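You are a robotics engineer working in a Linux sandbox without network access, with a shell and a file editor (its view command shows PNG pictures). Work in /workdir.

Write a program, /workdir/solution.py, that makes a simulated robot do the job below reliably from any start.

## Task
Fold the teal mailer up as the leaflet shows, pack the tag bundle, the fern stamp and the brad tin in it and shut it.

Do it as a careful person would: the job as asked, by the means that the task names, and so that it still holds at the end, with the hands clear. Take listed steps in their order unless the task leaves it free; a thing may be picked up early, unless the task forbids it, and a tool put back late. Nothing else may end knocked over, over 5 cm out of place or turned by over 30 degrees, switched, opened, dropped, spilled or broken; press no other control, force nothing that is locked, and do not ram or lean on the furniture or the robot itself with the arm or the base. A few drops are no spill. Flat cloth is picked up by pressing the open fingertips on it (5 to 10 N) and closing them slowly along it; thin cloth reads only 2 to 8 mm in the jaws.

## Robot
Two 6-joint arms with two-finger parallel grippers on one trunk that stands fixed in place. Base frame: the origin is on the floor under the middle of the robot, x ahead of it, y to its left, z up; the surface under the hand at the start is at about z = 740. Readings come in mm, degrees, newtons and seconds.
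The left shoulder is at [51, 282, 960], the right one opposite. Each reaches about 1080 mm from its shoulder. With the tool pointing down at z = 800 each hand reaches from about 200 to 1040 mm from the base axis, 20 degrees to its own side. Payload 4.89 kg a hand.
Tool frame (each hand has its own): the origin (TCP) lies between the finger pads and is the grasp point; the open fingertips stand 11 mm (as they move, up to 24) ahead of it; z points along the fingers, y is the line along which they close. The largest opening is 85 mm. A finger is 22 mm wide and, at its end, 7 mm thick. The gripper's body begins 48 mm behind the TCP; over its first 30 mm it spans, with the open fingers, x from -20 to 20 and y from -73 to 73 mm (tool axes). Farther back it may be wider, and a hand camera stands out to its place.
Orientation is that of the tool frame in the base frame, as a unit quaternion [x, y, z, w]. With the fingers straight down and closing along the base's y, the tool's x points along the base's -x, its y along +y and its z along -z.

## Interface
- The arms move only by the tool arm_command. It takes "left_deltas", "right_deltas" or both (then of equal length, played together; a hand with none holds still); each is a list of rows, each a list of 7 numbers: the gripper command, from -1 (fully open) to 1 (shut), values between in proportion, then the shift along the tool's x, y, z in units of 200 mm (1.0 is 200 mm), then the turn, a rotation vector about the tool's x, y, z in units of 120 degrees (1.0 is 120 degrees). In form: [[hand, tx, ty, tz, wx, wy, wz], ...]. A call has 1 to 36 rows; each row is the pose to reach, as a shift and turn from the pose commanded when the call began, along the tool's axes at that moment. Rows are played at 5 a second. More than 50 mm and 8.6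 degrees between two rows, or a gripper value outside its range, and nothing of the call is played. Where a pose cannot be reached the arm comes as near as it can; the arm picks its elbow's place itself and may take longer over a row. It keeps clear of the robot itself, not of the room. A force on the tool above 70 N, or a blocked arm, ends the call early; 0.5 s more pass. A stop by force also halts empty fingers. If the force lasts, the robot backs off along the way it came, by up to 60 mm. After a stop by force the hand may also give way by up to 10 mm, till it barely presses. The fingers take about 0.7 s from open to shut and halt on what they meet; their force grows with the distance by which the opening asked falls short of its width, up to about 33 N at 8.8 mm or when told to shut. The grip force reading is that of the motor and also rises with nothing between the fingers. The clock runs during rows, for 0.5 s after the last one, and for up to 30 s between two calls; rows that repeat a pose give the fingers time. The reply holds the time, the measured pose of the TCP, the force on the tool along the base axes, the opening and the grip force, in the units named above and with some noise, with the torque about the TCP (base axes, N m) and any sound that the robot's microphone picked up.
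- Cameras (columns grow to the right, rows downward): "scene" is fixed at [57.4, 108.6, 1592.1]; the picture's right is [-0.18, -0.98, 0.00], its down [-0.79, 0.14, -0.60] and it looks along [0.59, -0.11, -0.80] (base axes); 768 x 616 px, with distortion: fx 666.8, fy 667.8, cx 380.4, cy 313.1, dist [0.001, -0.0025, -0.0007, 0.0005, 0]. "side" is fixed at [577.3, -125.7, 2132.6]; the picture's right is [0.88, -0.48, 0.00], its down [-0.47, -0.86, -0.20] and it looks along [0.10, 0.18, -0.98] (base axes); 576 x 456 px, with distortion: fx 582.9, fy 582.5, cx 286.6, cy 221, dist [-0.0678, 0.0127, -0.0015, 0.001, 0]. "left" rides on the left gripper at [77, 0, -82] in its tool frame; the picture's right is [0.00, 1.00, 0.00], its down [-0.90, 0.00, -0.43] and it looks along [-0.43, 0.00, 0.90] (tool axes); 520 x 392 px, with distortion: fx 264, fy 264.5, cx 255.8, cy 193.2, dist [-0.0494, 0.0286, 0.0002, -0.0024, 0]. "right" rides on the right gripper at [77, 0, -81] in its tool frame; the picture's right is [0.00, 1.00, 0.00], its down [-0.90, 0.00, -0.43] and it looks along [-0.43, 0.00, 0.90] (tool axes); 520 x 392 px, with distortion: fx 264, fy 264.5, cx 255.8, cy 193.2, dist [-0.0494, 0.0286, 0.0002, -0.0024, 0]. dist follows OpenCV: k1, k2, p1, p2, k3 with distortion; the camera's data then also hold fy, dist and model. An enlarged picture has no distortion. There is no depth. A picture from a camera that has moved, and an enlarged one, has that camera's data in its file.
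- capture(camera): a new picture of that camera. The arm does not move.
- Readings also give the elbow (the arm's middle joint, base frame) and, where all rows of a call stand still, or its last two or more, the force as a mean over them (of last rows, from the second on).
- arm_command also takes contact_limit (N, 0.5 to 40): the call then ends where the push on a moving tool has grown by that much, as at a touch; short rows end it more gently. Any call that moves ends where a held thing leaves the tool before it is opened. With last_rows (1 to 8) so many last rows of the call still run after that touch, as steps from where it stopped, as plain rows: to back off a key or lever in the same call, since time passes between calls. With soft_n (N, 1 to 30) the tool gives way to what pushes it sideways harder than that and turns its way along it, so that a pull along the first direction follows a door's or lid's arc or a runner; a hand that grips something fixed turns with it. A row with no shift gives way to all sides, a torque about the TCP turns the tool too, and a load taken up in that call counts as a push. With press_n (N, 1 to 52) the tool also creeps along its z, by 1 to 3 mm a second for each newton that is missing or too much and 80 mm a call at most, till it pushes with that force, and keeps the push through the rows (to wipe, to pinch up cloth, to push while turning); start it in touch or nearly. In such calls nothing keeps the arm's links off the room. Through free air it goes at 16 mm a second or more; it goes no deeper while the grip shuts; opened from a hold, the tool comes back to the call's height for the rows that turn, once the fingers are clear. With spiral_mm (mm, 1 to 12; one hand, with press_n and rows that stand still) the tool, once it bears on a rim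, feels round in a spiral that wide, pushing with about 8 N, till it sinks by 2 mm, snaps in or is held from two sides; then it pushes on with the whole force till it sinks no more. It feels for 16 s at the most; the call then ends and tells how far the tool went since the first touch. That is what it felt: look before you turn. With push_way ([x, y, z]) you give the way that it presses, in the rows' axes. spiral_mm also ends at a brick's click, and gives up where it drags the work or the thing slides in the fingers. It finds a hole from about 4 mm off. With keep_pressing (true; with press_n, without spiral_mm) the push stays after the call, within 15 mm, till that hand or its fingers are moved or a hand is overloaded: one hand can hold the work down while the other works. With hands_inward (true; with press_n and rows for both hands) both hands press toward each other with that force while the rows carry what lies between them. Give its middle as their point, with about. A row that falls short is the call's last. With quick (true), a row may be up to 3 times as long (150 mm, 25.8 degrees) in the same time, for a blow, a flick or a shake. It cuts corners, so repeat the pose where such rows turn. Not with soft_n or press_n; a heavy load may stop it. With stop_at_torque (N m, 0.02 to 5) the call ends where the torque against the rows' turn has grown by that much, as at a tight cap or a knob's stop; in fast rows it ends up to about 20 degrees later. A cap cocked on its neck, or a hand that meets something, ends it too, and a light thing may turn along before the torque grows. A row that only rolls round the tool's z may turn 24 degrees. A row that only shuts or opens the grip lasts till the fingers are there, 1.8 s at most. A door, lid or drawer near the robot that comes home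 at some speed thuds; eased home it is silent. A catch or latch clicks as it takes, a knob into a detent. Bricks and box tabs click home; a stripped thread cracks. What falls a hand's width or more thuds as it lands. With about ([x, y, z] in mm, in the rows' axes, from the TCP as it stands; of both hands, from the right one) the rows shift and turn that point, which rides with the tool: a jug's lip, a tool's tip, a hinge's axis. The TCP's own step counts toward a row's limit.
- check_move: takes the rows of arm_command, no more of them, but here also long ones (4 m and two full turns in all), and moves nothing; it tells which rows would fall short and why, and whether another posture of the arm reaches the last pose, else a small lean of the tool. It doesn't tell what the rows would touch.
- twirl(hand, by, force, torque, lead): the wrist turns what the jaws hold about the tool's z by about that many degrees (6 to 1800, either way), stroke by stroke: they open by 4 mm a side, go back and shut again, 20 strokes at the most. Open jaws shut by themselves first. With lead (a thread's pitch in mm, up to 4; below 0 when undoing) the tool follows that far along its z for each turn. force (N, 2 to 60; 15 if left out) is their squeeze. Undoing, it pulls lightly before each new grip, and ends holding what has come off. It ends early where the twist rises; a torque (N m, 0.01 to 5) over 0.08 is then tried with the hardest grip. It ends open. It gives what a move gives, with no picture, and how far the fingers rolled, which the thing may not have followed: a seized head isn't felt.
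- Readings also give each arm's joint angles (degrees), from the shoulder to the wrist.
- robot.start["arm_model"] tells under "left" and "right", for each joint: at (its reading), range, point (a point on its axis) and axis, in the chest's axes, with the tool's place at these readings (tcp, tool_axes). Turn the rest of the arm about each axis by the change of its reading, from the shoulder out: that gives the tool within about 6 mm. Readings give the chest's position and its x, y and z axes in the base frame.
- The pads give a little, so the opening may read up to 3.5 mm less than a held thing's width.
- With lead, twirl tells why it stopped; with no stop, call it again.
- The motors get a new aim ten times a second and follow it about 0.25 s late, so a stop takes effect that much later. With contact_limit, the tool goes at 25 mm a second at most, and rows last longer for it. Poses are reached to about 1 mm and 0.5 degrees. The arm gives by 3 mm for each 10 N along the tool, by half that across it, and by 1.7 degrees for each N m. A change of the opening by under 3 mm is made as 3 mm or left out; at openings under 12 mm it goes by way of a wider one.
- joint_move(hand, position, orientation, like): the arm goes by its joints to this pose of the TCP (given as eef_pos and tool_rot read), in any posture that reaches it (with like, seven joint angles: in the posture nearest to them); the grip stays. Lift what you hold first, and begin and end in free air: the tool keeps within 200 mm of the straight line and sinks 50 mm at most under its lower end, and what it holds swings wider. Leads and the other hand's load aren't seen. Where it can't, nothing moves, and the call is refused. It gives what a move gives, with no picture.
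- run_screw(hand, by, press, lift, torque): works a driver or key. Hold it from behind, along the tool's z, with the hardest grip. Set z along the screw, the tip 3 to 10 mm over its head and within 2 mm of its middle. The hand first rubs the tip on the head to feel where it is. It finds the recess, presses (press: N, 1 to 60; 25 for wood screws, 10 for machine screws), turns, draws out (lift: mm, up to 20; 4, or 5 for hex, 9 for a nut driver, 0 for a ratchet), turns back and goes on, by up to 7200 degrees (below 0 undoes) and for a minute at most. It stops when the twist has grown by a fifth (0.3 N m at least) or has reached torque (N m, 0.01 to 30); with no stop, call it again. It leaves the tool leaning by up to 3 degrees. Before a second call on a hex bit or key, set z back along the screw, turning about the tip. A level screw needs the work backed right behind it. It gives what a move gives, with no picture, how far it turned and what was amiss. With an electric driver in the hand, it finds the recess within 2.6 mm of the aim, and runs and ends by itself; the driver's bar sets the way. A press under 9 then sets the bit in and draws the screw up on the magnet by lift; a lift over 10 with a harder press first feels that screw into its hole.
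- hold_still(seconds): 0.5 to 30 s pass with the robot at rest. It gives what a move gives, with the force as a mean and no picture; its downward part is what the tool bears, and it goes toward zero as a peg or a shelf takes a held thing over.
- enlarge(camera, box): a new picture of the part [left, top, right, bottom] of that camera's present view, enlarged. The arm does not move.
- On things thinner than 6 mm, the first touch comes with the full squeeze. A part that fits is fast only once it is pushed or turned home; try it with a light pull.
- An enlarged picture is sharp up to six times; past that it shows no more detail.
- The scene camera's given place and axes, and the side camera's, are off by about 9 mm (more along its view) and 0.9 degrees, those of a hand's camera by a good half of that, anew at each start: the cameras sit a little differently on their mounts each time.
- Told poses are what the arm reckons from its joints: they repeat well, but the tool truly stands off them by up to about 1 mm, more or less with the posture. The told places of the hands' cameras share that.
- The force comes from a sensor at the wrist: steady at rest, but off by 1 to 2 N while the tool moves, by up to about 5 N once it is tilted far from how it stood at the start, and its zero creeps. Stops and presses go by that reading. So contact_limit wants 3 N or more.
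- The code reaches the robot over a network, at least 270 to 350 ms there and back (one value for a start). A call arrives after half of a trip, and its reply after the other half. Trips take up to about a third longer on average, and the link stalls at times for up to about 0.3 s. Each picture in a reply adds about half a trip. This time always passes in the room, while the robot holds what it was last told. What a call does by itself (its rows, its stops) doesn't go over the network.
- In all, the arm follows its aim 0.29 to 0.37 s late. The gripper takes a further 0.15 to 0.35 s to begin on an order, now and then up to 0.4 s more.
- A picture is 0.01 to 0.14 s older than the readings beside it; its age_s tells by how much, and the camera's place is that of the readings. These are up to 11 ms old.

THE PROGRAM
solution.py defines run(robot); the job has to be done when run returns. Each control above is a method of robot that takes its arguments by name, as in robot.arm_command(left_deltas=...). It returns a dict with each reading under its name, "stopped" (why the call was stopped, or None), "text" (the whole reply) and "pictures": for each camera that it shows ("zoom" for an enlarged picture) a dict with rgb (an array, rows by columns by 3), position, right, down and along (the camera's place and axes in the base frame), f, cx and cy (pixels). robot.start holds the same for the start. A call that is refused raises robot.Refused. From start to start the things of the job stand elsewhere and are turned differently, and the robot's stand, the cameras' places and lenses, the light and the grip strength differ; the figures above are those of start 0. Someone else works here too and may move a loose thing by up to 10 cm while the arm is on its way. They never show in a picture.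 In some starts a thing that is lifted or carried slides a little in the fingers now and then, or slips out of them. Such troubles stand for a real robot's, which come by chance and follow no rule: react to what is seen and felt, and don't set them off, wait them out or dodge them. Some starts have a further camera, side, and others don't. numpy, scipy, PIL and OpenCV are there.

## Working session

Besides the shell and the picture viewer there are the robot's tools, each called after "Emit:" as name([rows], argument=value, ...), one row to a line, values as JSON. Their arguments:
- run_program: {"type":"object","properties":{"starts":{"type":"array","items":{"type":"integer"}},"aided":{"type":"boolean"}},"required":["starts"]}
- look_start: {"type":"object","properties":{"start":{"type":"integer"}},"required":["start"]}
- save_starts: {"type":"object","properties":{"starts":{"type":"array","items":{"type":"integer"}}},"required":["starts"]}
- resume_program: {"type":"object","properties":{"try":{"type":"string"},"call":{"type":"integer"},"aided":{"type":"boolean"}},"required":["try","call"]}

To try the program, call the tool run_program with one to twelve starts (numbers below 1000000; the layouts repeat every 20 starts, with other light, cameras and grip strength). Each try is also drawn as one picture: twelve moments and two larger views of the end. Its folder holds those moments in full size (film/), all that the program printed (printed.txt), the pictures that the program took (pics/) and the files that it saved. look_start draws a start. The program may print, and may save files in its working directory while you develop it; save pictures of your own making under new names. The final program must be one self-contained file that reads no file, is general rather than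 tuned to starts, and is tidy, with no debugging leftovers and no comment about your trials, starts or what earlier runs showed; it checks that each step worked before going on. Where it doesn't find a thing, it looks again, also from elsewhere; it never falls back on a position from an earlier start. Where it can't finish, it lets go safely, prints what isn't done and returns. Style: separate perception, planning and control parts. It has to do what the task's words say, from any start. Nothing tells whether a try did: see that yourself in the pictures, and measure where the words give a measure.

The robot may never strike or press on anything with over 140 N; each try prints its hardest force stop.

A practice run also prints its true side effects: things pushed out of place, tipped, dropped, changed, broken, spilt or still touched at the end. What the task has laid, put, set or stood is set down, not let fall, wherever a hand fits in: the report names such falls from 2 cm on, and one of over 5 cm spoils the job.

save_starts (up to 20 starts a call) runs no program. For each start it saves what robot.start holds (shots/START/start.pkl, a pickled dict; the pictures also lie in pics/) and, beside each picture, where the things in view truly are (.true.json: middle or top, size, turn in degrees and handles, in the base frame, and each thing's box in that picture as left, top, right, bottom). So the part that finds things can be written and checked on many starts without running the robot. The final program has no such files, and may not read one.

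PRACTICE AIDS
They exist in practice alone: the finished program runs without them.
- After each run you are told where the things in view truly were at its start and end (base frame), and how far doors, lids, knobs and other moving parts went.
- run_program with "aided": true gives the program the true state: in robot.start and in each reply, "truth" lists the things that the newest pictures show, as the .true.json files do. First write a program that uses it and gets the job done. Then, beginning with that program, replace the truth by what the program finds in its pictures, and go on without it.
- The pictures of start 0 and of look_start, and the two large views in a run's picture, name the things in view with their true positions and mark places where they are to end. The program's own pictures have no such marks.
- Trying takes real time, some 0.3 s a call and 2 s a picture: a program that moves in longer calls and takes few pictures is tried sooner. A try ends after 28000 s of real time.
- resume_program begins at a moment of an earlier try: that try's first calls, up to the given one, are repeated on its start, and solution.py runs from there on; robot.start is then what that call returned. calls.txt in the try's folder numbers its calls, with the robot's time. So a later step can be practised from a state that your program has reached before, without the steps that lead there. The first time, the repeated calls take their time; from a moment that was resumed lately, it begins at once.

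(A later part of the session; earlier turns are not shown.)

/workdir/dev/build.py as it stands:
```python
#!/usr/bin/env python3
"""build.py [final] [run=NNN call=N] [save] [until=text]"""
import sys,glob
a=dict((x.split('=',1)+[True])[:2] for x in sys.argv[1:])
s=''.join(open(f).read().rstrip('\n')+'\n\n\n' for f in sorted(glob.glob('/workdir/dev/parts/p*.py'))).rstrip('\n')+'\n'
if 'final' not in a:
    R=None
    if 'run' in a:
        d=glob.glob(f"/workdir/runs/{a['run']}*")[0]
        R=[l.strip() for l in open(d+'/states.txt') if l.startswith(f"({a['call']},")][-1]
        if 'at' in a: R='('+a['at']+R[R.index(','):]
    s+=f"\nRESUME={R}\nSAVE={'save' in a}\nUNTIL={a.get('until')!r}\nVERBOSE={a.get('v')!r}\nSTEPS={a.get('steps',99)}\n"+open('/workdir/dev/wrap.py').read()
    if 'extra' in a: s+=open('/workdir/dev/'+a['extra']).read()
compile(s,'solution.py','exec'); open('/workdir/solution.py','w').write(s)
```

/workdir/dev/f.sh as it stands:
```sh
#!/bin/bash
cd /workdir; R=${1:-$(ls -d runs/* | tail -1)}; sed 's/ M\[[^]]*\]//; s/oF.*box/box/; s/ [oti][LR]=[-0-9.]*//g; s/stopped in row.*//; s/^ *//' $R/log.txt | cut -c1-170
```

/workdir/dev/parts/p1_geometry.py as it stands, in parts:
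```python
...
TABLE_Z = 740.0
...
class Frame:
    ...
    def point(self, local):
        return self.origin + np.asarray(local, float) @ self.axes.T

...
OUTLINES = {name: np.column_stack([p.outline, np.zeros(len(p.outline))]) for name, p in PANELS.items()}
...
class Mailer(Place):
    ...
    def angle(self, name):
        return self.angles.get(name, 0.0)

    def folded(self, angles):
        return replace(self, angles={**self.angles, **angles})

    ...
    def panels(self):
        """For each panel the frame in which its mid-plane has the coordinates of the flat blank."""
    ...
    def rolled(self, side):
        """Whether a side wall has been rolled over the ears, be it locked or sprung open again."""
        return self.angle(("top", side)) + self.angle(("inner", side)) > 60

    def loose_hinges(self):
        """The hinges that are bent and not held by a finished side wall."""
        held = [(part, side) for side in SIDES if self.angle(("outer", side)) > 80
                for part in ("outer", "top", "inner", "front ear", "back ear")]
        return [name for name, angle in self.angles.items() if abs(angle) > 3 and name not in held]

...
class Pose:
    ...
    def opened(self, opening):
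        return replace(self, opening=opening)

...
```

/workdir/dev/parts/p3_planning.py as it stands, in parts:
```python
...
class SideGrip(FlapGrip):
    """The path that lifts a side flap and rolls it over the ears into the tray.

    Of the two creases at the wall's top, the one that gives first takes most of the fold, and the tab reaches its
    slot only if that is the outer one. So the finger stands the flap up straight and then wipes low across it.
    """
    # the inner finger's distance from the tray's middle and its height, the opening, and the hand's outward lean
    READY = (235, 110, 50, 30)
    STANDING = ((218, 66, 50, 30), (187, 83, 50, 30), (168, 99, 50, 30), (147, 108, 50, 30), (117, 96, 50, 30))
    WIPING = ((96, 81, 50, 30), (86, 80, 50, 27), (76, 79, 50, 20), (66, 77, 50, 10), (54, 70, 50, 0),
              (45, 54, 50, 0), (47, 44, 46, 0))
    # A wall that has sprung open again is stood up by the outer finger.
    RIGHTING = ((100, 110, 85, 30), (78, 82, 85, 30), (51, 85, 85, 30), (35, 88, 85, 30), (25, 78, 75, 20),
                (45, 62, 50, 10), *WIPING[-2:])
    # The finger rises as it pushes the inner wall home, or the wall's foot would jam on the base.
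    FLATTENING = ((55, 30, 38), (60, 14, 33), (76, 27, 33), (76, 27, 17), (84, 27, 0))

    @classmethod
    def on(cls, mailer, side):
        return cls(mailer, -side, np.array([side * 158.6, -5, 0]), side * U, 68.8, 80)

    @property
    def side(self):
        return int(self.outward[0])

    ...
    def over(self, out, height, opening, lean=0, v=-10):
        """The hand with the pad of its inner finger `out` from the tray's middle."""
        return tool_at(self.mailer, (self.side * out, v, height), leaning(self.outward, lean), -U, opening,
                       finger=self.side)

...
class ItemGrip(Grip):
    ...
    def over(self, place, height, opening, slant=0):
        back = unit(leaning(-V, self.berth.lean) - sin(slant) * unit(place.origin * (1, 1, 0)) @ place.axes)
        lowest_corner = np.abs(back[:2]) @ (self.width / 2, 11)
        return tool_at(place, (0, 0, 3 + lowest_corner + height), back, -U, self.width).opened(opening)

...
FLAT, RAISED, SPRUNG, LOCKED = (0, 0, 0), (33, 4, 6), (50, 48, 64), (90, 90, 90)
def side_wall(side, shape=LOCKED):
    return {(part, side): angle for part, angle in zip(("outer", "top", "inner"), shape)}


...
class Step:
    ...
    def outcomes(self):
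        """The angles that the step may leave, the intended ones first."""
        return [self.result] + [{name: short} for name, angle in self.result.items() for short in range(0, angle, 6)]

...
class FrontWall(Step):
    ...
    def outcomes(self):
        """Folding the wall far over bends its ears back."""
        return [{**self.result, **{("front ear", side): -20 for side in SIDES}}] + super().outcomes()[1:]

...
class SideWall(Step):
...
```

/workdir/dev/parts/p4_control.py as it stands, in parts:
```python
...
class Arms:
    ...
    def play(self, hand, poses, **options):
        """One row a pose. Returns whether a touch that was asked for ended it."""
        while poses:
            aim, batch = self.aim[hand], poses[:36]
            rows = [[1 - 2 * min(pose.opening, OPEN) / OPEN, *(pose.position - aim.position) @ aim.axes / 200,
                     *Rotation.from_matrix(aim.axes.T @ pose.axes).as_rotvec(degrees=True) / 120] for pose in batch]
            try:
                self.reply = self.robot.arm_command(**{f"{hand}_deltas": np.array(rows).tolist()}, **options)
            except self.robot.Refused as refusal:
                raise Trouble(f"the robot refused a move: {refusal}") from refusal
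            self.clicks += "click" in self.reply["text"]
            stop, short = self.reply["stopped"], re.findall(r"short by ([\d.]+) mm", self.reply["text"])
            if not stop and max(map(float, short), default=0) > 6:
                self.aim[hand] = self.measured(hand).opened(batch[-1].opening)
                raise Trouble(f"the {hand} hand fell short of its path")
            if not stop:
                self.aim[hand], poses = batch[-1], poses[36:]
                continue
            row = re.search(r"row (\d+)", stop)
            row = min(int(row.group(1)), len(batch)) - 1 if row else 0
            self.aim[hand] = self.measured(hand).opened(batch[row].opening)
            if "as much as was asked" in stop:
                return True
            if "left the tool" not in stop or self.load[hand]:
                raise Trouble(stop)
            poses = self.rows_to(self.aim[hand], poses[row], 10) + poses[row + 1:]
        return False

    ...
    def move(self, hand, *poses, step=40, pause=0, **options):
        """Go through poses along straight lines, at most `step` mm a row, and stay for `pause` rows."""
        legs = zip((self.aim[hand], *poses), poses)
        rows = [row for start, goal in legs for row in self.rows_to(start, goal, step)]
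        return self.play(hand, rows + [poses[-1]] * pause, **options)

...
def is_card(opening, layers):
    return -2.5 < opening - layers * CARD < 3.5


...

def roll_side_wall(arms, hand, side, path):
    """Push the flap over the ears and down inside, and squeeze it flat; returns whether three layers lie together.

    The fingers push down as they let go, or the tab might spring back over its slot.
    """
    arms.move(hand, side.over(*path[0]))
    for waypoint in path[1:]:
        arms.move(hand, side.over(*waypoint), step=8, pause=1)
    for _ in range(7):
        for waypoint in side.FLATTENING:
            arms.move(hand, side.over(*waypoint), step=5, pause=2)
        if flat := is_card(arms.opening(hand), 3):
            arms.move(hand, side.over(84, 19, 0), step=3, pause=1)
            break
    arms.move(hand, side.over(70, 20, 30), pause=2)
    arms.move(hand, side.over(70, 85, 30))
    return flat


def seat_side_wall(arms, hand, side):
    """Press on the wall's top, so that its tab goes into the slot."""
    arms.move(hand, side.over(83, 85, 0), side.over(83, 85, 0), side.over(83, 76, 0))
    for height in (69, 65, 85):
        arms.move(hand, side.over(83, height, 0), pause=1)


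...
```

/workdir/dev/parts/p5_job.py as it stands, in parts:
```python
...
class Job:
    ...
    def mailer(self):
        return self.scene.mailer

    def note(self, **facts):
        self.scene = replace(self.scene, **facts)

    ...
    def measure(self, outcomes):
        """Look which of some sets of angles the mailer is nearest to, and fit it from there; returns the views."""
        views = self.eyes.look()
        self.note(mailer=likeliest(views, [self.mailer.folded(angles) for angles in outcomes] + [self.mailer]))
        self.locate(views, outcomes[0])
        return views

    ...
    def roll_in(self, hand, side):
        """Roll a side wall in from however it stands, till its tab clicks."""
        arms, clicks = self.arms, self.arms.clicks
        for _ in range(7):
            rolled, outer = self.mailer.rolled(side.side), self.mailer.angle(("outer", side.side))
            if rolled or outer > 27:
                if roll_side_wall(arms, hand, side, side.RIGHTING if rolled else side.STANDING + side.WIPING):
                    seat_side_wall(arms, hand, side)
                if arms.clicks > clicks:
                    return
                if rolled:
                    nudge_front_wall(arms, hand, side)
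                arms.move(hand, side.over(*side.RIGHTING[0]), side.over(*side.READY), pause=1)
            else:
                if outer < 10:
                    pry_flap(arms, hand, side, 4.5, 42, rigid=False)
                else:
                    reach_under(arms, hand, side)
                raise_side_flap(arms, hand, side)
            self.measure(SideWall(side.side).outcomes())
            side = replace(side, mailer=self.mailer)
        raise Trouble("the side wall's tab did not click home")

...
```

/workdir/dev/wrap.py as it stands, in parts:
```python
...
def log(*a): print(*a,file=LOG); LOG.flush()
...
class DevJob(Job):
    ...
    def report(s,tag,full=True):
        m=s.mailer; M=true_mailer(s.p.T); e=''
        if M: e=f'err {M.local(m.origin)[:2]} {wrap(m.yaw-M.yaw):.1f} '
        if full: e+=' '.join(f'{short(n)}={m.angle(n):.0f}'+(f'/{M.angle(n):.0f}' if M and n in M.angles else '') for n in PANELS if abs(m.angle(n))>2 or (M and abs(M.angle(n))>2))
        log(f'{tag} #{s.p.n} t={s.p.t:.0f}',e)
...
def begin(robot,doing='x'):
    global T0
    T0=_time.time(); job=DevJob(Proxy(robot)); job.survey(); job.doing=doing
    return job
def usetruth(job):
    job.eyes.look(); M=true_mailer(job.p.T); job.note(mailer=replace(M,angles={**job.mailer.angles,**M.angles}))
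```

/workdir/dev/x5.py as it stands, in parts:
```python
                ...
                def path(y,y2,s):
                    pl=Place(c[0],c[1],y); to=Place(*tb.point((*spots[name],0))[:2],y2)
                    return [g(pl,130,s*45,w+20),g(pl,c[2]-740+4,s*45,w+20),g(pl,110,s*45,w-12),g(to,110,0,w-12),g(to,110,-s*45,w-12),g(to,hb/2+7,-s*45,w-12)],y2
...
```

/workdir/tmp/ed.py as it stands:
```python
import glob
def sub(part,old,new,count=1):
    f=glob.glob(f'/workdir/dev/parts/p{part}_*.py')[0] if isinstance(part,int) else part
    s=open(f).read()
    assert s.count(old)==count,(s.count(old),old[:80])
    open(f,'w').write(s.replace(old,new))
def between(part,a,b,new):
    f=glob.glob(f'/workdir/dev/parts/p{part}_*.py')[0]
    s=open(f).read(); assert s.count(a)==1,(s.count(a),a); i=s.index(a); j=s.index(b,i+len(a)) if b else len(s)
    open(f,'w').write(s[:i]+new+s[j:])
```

```bash
cd /workdir; grep capture runs/084_start118/calls.txt | awk '$1>250 && $1<530 {printf "%s ", $1}'; echo; ls runs/084_start118/pics | tail -150 | tr '\n' ' '; sed 's/ M\[[^]]*\]//; s/oF.*box/box/; s/stopped in row.*//; s/^ *//' runs/085_start118/log.txt | grep -A22 "^\.411" | cut -c1-150
```

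```text
251 252 253 268 269 270 271 334 335 336 337 389 390 391 392 444 445 446 447 500 501 502 503 520 521 522 523 528 529 
232_right.json 232_right.png 233_scene.json 233_scene.png 234_side.json 234_side.png 237_left.json 237_left.png 238_right.json 238_right.png 239_scene.json 239_scene.png 240_side.json 240_side.png 243_left.json 243_left.png 244_right.json 244_right.png 245_scene.json 245_scene.png 246_side.json 246_side.png 247_left.json 247_left.png 248_right.json 248_right.png 249_scene.json 249_scene.png 250_side.json 250_side.png 257_left.json 257_left.png 258_right.json 258_right.png 259_scene.json 259_scene.png 260_side.json 260_side.png 267_left.json 267_left.png 268_right.json 268_right.png 269_scene.json 269_scene.png 270_side.json 270_side.png 278_left.json 278_left.png 279_right.json 279_right.png 280_scene.json 280_scene.png 281_side.json 281_side.png 296_left.json 296_left.png 297_right.json 297_right.png 298_scene.json 298_scene.png 299_side.json 299_side.png 365_left.json 365_left.png 366_right.json 366_right.png 367_scene.json 367_scene.png 368_side.json 368_side.png 422_left.json 422_left.png 423_right.json 423_right.png 424_scene.json 424_scene.png 425_side.json 425_side.png 479_left.json 479_left.png 480_right.json 480_right.png 481_scene.json 481_scene.png 482_side.json 482_side.png 537_left.json 537_left.png 538_right.json 538_right.png 539_scene.json 539_scene.png 540_side.json 540_side.png 557_left.json 557_left.png 558_right.json 558_right.png 559_scene.json 559_scene.png 560_side.json 560_side.png 565_left.json 565_left.png 566_right.json 566_right.png 567_scene.json 567_scene.png 568_side.json 568_side.png 578_left.json 578_left.png 579_right.json 579_right.png 580_scene.json 580_scene.png 581_side.json 581_side.png 586_left.json 586_left.png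 587_right.json 587_right.png 588_scene.json 588_scene.png 589_side.json 589_side.png 598_left.json 598_left.png 599_right.json 599_right.png 600_scene.json 600_scene.png 601_side.json 601_side.png 604_left.json 604_left.png 605_right.json 605_right.png 606_scene.json 606_scene.png 607_side.json 607_side.png 610_left.json 610_left.png 611_right.json 611_right.png 612_scene.json 612_scene.png 613_side.json 613_side.png .411 r [81.3 -6.3 36.1] o42.0 F[-4.4  2.4  1.9] box[5.7 2.1]2.0  footR=(60.8,6.0|89.1,98.0,63.6)
#412 STOP 
.412 r [81.2 -6.3 37.3] o41.5 F[-4.6  2.5  3.2] box[5.7 2.1]2.0 
.413 r [81.6 -6.3 36.8] o41.2 F[-31.5   8.3  16.5] box[5.7 2.1]2.0  footR=(60.8,6.0|89.1,98.1,63.5)
.414 r [81.5 -6.4 35.8] o42.4 F[-11.6   8.8  15. ] box[5.9 2. ]2.0  footR=(60.8,6.0|89.1,98.0,63.6)
.415 r [81.5 -6.6 35.8] o42.4 F[-10.2   9.1  14.9] box[5.9 2. ]2.0 
.416 r [77.  -8.5 31.9] o42.4 F[4.3 2.5 3.7] box[3.  1.6]2.0 tR=95.6 iR=66.0 footR=(60.7,6.0|89.8,95.6,66.0)
#417 STOP 
.417 r [ 77.1 -10.1  15.4] o33.1 F[-0.   1.6  2.1] box[2.3 2.1]2.0 tR=98.4 iR=57.7 footR=(54.9,7.9|89.8,98.4,57.7)
.418 r [ 76.8 -10.3  15. ] o33.1 F[0.6 2.3 2.9] box[2.4 2.3]2.0  footR=(54.8,7.8|90.1,98.3,57.7)
.419 r [90.2 -9.4 26.1] o34.0 F[-8.3  1.7 -3.1] box[2.7 3.2]2.7 oL=1.1 tR=86.2 iR=79.9 footR=(65.7,6.0|89.0,86.2,79.9)
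.420 r [85.5 -9.5 26.8] o18.4 F[2.3 1.3 0.1] box[3.2 3.2]2.5 tR=78.2 iR=91.6 footR=(69.9,5.9|89.2,78.2,91.6)
.421 r [ 86.7 -10.8  26.2] o9.6 F[ 7.4 -1.2  1. ] box[0.9 2.8]2.0 oR=90.3 tR=69.8 iR=110.3 footR=(81.8,5.5|90.3,69.8,110.3)
.422 r [ 86.6 -10.8  24.9] o9.6 F[10.  -6.3 16.2] box[0.7 2.9]2.0 oL=0.1 footR=(81.8,5.5|90.3,70.4,109.7)
.423 r [84.8 -9.6 20.1] o30.4 F[-0.6  0.7 -0.1] box[0.7 2.9]2.0 tR=77.8 iR=101.4 footR=(80.6,4.7|89.7,77.8,101.4)
.424 r [ 84.9 -10.6  85.3] o30.4 F[-0.6  0.3 -0.4] box[0.7 2.9]2.0  footR=(80.5,4.6|89.7,78.3,100.9)
.425 r [ 83.1 -10.   75.6] o0.0 F[-0.7  0.9  0. ] box[0.7 2.9]2.0  footR=(80.7,4.6|89.7,78.6,100.7)
#426 heard: click
.426 r [ 82.8 -10.3  70.7] o0.0 F[-0.3 -0.4  4.3] box[0.7 2.9]2.0 tR=82.1 iR=97.2 footR=(80.6,4.2|89.6,82.1,97.2)
.427 r [ 82.5 -10.1  69.5] o0.0 F[-0.2 -3.8 10.4] box[0.8 3.1]2.0 tR=92.0 iR=87.4 footR=(80.6,3.0|89.7,92.0,87.4)
.428 r [ 82.9 -10.3  84.9] o0.0 F[-0.6  1.1 -0.9] box[0.8 3.1]2.0 beL=87.2 footR=(80.6,3.0|89.6,92.2,87.2)
.429 l [-87.5  28.9   3.3] o30.8 F[-0.7  1.3 12.5] box[0.8 3.1]2.0 
.430 l [-87.   13.7  86.5] o26.8 F[ 0.4  0.  -0.9] box[1.1 2.3]2.2 
```

```bash
cd /workdir; python3 - <<'E'
from PIL import Image
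d='runs/084_start118/pics/'
W=Image.new('RGB',(4*480,2*380))
for i,n in enumerate((365,422,479,537)):
    a=Image.open(d+f'{n+1}_right.png').resize((480,362)); W.paste(a,(i*480,0))
    b=Image.open(d+f'{n+2}_scene.png').crop((120,130,500,430)).resize((480,379)); W.paste(b,(i*480,370))
W.save('tmp/m.png')
E
```

```text
(no output)
```

View /workdir/tmp/m.png

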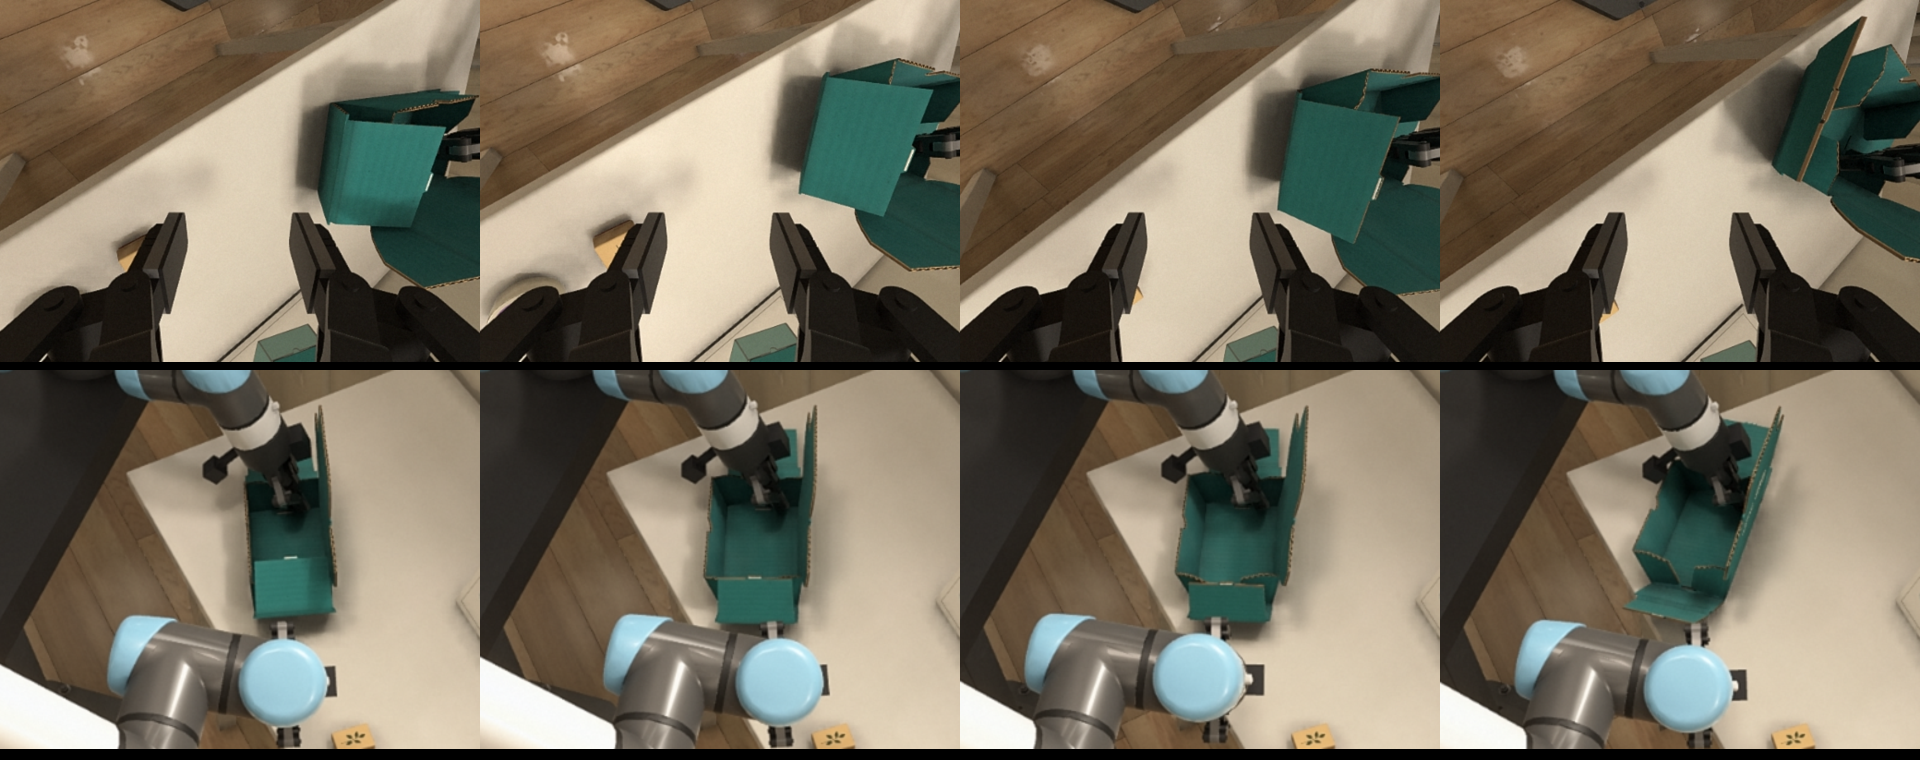

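```bash
cd /workdir; cp -r dev/parts dev/parts_084; python3 - <<'E'
import sys; sys.path.insert(0,'tmp')
from ed import *
sub(3,'''    STANDING = ((218, 66, 50, 30), (187, 83, 50, 30), (168, 99, 50, 30), (147, 108, 50, 30), (117, 96, 50, 30))
''','''    STANDING = ((215, 48, 50, 30), (195, 70, 50, 30), (179, 88, 50, 30), (160, 103, 50, 30), (143, 109, 50, 30),
                (117, 96, 50, 30))
''')
sub(3,'''    RIGHTING = ((100, 110, 85, 30), (78, 82, 85, 30), (51, 85, 85, 30), (35, 88, 85, 30), (25, 78, 75, 20),
                (45, 62, 50, 10), *WIPING[-2:])
''','''    RIGHTING = ((150, 105, 75, 37), (85, 88, 75, 37), (65, 88, 75, 37), (55, 85, 66, 37), (50, 80, 54, 33),
                (45, 62, 50, 10), *WIPING[-2:])
''')
sub(4,'''        for waypoint in side.FLATTENING:
            arms.move(hand, side.over(*waypoint), step=5, pause=2)
        if flat := is_card(arms.opening(hand), 3):
            arms.move(hand, side.over(84, 19, 0), step=3, pause=1)
            break
''','''        if flat := flatten_side_wall(arms, hand, side):
            arms.move(hand, side.over(84, 19, 0), step=3, pause=1)
            break
''')
sub(4,'''def roll_side_wall(''','''def flatten_side_wall(arms, hand, side):
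    """Squeeze the inner wall toward the outer one; returns whether three layers lie together.

    A fingertip that catches on the card curls in, so that the jaws read wider than set; lifting it frees it.
    """
    for out, height, opening in side.FLATTENING:
        arms.move(hand, side.over(out, height, opening), step=5, pause=2)
        if out < 70 and arms.opening(hand) > opening + 3:
            arms.move(hand, side.over(*side.WIPING[-2]), step=8, pause=2)
            return False
    return is_card(arms.opening(hand), 3)


def roll_side_wall(''')
sub(4,'''down inside, and squeeze it flat; returns whether three layers lie together.
''','''down inside; returns whether it could be squeezed flat.
''')
sub(4,'''        while poses:
            aim, batch''','''        alarms = 0
        while poses:
            aim, batch''')
sub(4,'''            if "left the tool" not in stop or self.load[hand]:
''','''            alarms += 1
            if "left the tool" not in stop or self.load[hand] or alarms > 5:
''')
sub(1,'''    def loose_hinges(self):''','''    def side_flap_height(self, side):
        """How high a side flap reaches."""
        return self.panels["inner", side].point(OUTLINES["inner", side])[:, 2].max() - TABLE_Z

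    def loose_hinges(self):''')
sub(5,'''            rolled, outer = self.mailer.rolled(side.side), self.mailer.angle(("outer", side.side))
            if rolled or outer > 27:
                if roll_side_wall(arms, hand, side, side.RIGHTING if rolled else side.STANDING + side.WIPING):
                    seat_side_wall(arms, hand, side)
''','''            rolled, height = self.mailer.rolled(side.side), self.mailer.side_flap_height(side.side)
            if rolled or height > 68:
                if roll_side_wall(arms, hand, side, side.RIGHTING if rolled else side.STANDING + side.WIPING):
                    seat_side_wall(arms, hand, side)
''')
sub(5,'''                arms.move(hand, side.over(*side.RIGHTING[0]), side.over(*side.READY), pause=1)
''','''                arms.move(hand, side.over(100, 110, 75, 30), side.over(*side.READY), pause=1)
''')
sub(5,'''                if outer < 10:
''','''                if height < 30:
''')
E
cat > dev/x7.py <<'E'

def run(robot):
    job=begin(robot,'wall'); usetruth(job); arms=job.arms; hand='right'
    arms.aim['left']=arms.aim['left'].opened(0)
    if OLD: SideGrip.STANDING=((218, 66, 50, 30), (187, 83, 50, 30), (168, 99, 50, 30), (147, 108, 50, 30), (117, 96, 50, 30))
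    job.note(mailer=job.mailer.folded(side_wall(1,RAISED)))
    job.measure(SideWall(1).outcomes()); job.report('m'); log('height',job.mailer.side_flap_height(1))
    job.roll_in(hand,SideGrip.on(job.mailer,1)); job.report('end')
OLD=0
E
python3 dev/build.py run=084_start118 call=206 at=267 v=wall extra=x7.py
```

```text
(no output)
```

Emit:
resume_program(try="084_start118", call=267, aided=true)

```text
start 118: the program crashed; ended at 1140 s after 232 calls; force stops 0; side effects: swap box left back ear is still touched; swap box left side is still touched; picture: runs/087_start118/film.png
truly, at the start (base frame, mm): teal mailer middle [414.0, 156.0, 741.0], turned -40.0 degrees; tag bundle middle [813.0, -110.0, 748.0], turned -41.0 degrees; teal mailer inside top [416.0, 159.0, 743.0], turned -40.0 degrees; fern stamp middle [630.0, -90.0, 748.0], turned 35.0 degrees; brad tin middle [676.0, -146.0, 748.0], turned -135.0 degrees; teal mailer lid middle [523.0, 285.0, 741.0], turned to -0.0 degrees (shut 90.0, open 0.0); teal mailer right lid wing middle [600.0, 219.0, 741.0], turned to 0.0 degrees (shut 90.0, open 0.0); teal mailer back wall middle [469.0, 221.0, 741.0], turned to -0.0 degrees (shut 90.0, open 0.0); teal mailer tuck flap middle [574.0, 345.0, 741.0], turned to -0.0 degrees (shut 90.0, open 0.0); teal mailer right back ear middle [550.0, 150.0, 741.0], turned to 0.0 degrees (shut 90.0, open 0.0); teal mailer left lid wing middle [445.0, 350.0, 741.0], turned to 0.0 degrees (shut 90.0, open 0.0); notched top rail middle [930.0, -442.0, 752.0], turned 45.0 degrees; teal mailer left back ear middle [386.0, 289.0, 741.0], turned to 0.0 degrees (shut 90.0, open 0.0); notched top rail middle [969.0, -403.0, 752.0], turned 45.0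 degrees; teal mailer right outer wall middle [507.0, 77.0, 741.0], turned to -0.0 degrees (shut 90.0, open 0.0); yellow fence card middle [1020.0, -352.0, 803.0], turned -45.0 degrees
truly, at the end (base frame, mm): teal mailer middle [511.0, 164.0, 741.0], turned -42.0 degrees; tag bundle middle [813.0, -110.0, 748.0], turned -41.0 degrees; teal mailer inside top [514.0, 167.0, 743.0], turned -42.0 degrees; fern stamp middle [630.0, -90.0, 748.0], turned 35.0 degrees; brad tin middle [676.0, -146.0, 748.0], turned -135.0 degrees; teal mailer left back ear middle [462.0, 251.0, 774.0], turned to 64.1 degrees (shut 90.0, open 0.0); teal mailer left outer wall middle [421.0, 246.0, 741.0], turned to 0.0 degrees (shut 90.0, open 0.0); teal mailer left front ear middle [426.0, 201.0, 774.0], turned to 82.6 degrees (shut 90.0, open 0.0); teal mailer left wall top middle [394.0, 271.0, 741.0], turned to 0.2 degrees (shut 90.0, open 0.0); teal mailer left lid wing middle [473.0, 273.0, 858.0], turned to 0.0 degrees (shut 90.0, open 0.0); teal mailer left inner wall middle [367.0, 295.0, 742.0], turned to 0.0 degrees (shut 90.0, open 0.0); teal mailer back wall middle [546.0, 203.0, 775.0], turned to 88.7 degrees (shut 90.0, open 0.0); teal mailer front wall middle [476.0, 126.0, 775.0], turned to 89.4 degrees (shut 90.0, open 0.0); teal mailer lid middle [548.0, 204.0, 858.0], turned to -0.3 degrees (shut 90.0, open 0.0); teal mailer right wall top middle [608.0, 75.0, 797.0], turned to 29.9 degrees (shut 90.0, open 0.0); teal mailer right inner wall middle [586.0, 96.0, 810.0], turned to 81.6 degrees (shut 90.0, open 0.0)
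truly, parts that move: teal mailer lid turns from 90 (shut) to 0 (open) degrees: -0 at the start, -2.4 to -0 on the way, -0.3 at the end; teal mailer right lid wing turns from 90 (shut) to 0 (open) degrees: 0 at the start, -8.5 to 0.1 on the way, -1 at the end; teal mailer back wall turns from 90 (shut) to 0 (open) degrees: -0 at the start, -0 to 92.7 on the way, 88.7 at the end; teal mailer tuck flap turns from 90 (shut) to 0 (open) degrees: -0 at the start, -0 to -0 on the way, -0 at the end; teal mailer right back ear turns from 90 (shut) to 0 (open) degrees: 0 at the start, 0 to 93.2 on the way, 88.6 at the end; teal mailer left lid wing turns from 90 (shut) to 0 (open) degrees: 0 at the start, 0 to 0.1 on the way, 0 at the end; teal mailer left back ear turns from 90 (shut) to 0 (open) degrees: 0 at the start, 0 to 104.9 on the way, 64.1 at the end; teal mailer right outer wall turns from 90 (shut) to 0 (open) degrees: -0 at the start, -0.1 to 90.5 on the way, 50.3 at the end
Traceback (most recent call last):
  File "solution.py", line 2464, in run
    job.roll_in(hand,SideGrip.on(job.mailer,1)); job.report('end')
    ~~~~~~~~~~~^^^^^^^^^^^^^^^^^^^^^^^^^^^^^^^^
  File "solution.py", line 2244, in roll_in
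    raise Trouble("the side wall's tab did not click home")
<run_path>.Trouble: the side wall's tab did not click home
```

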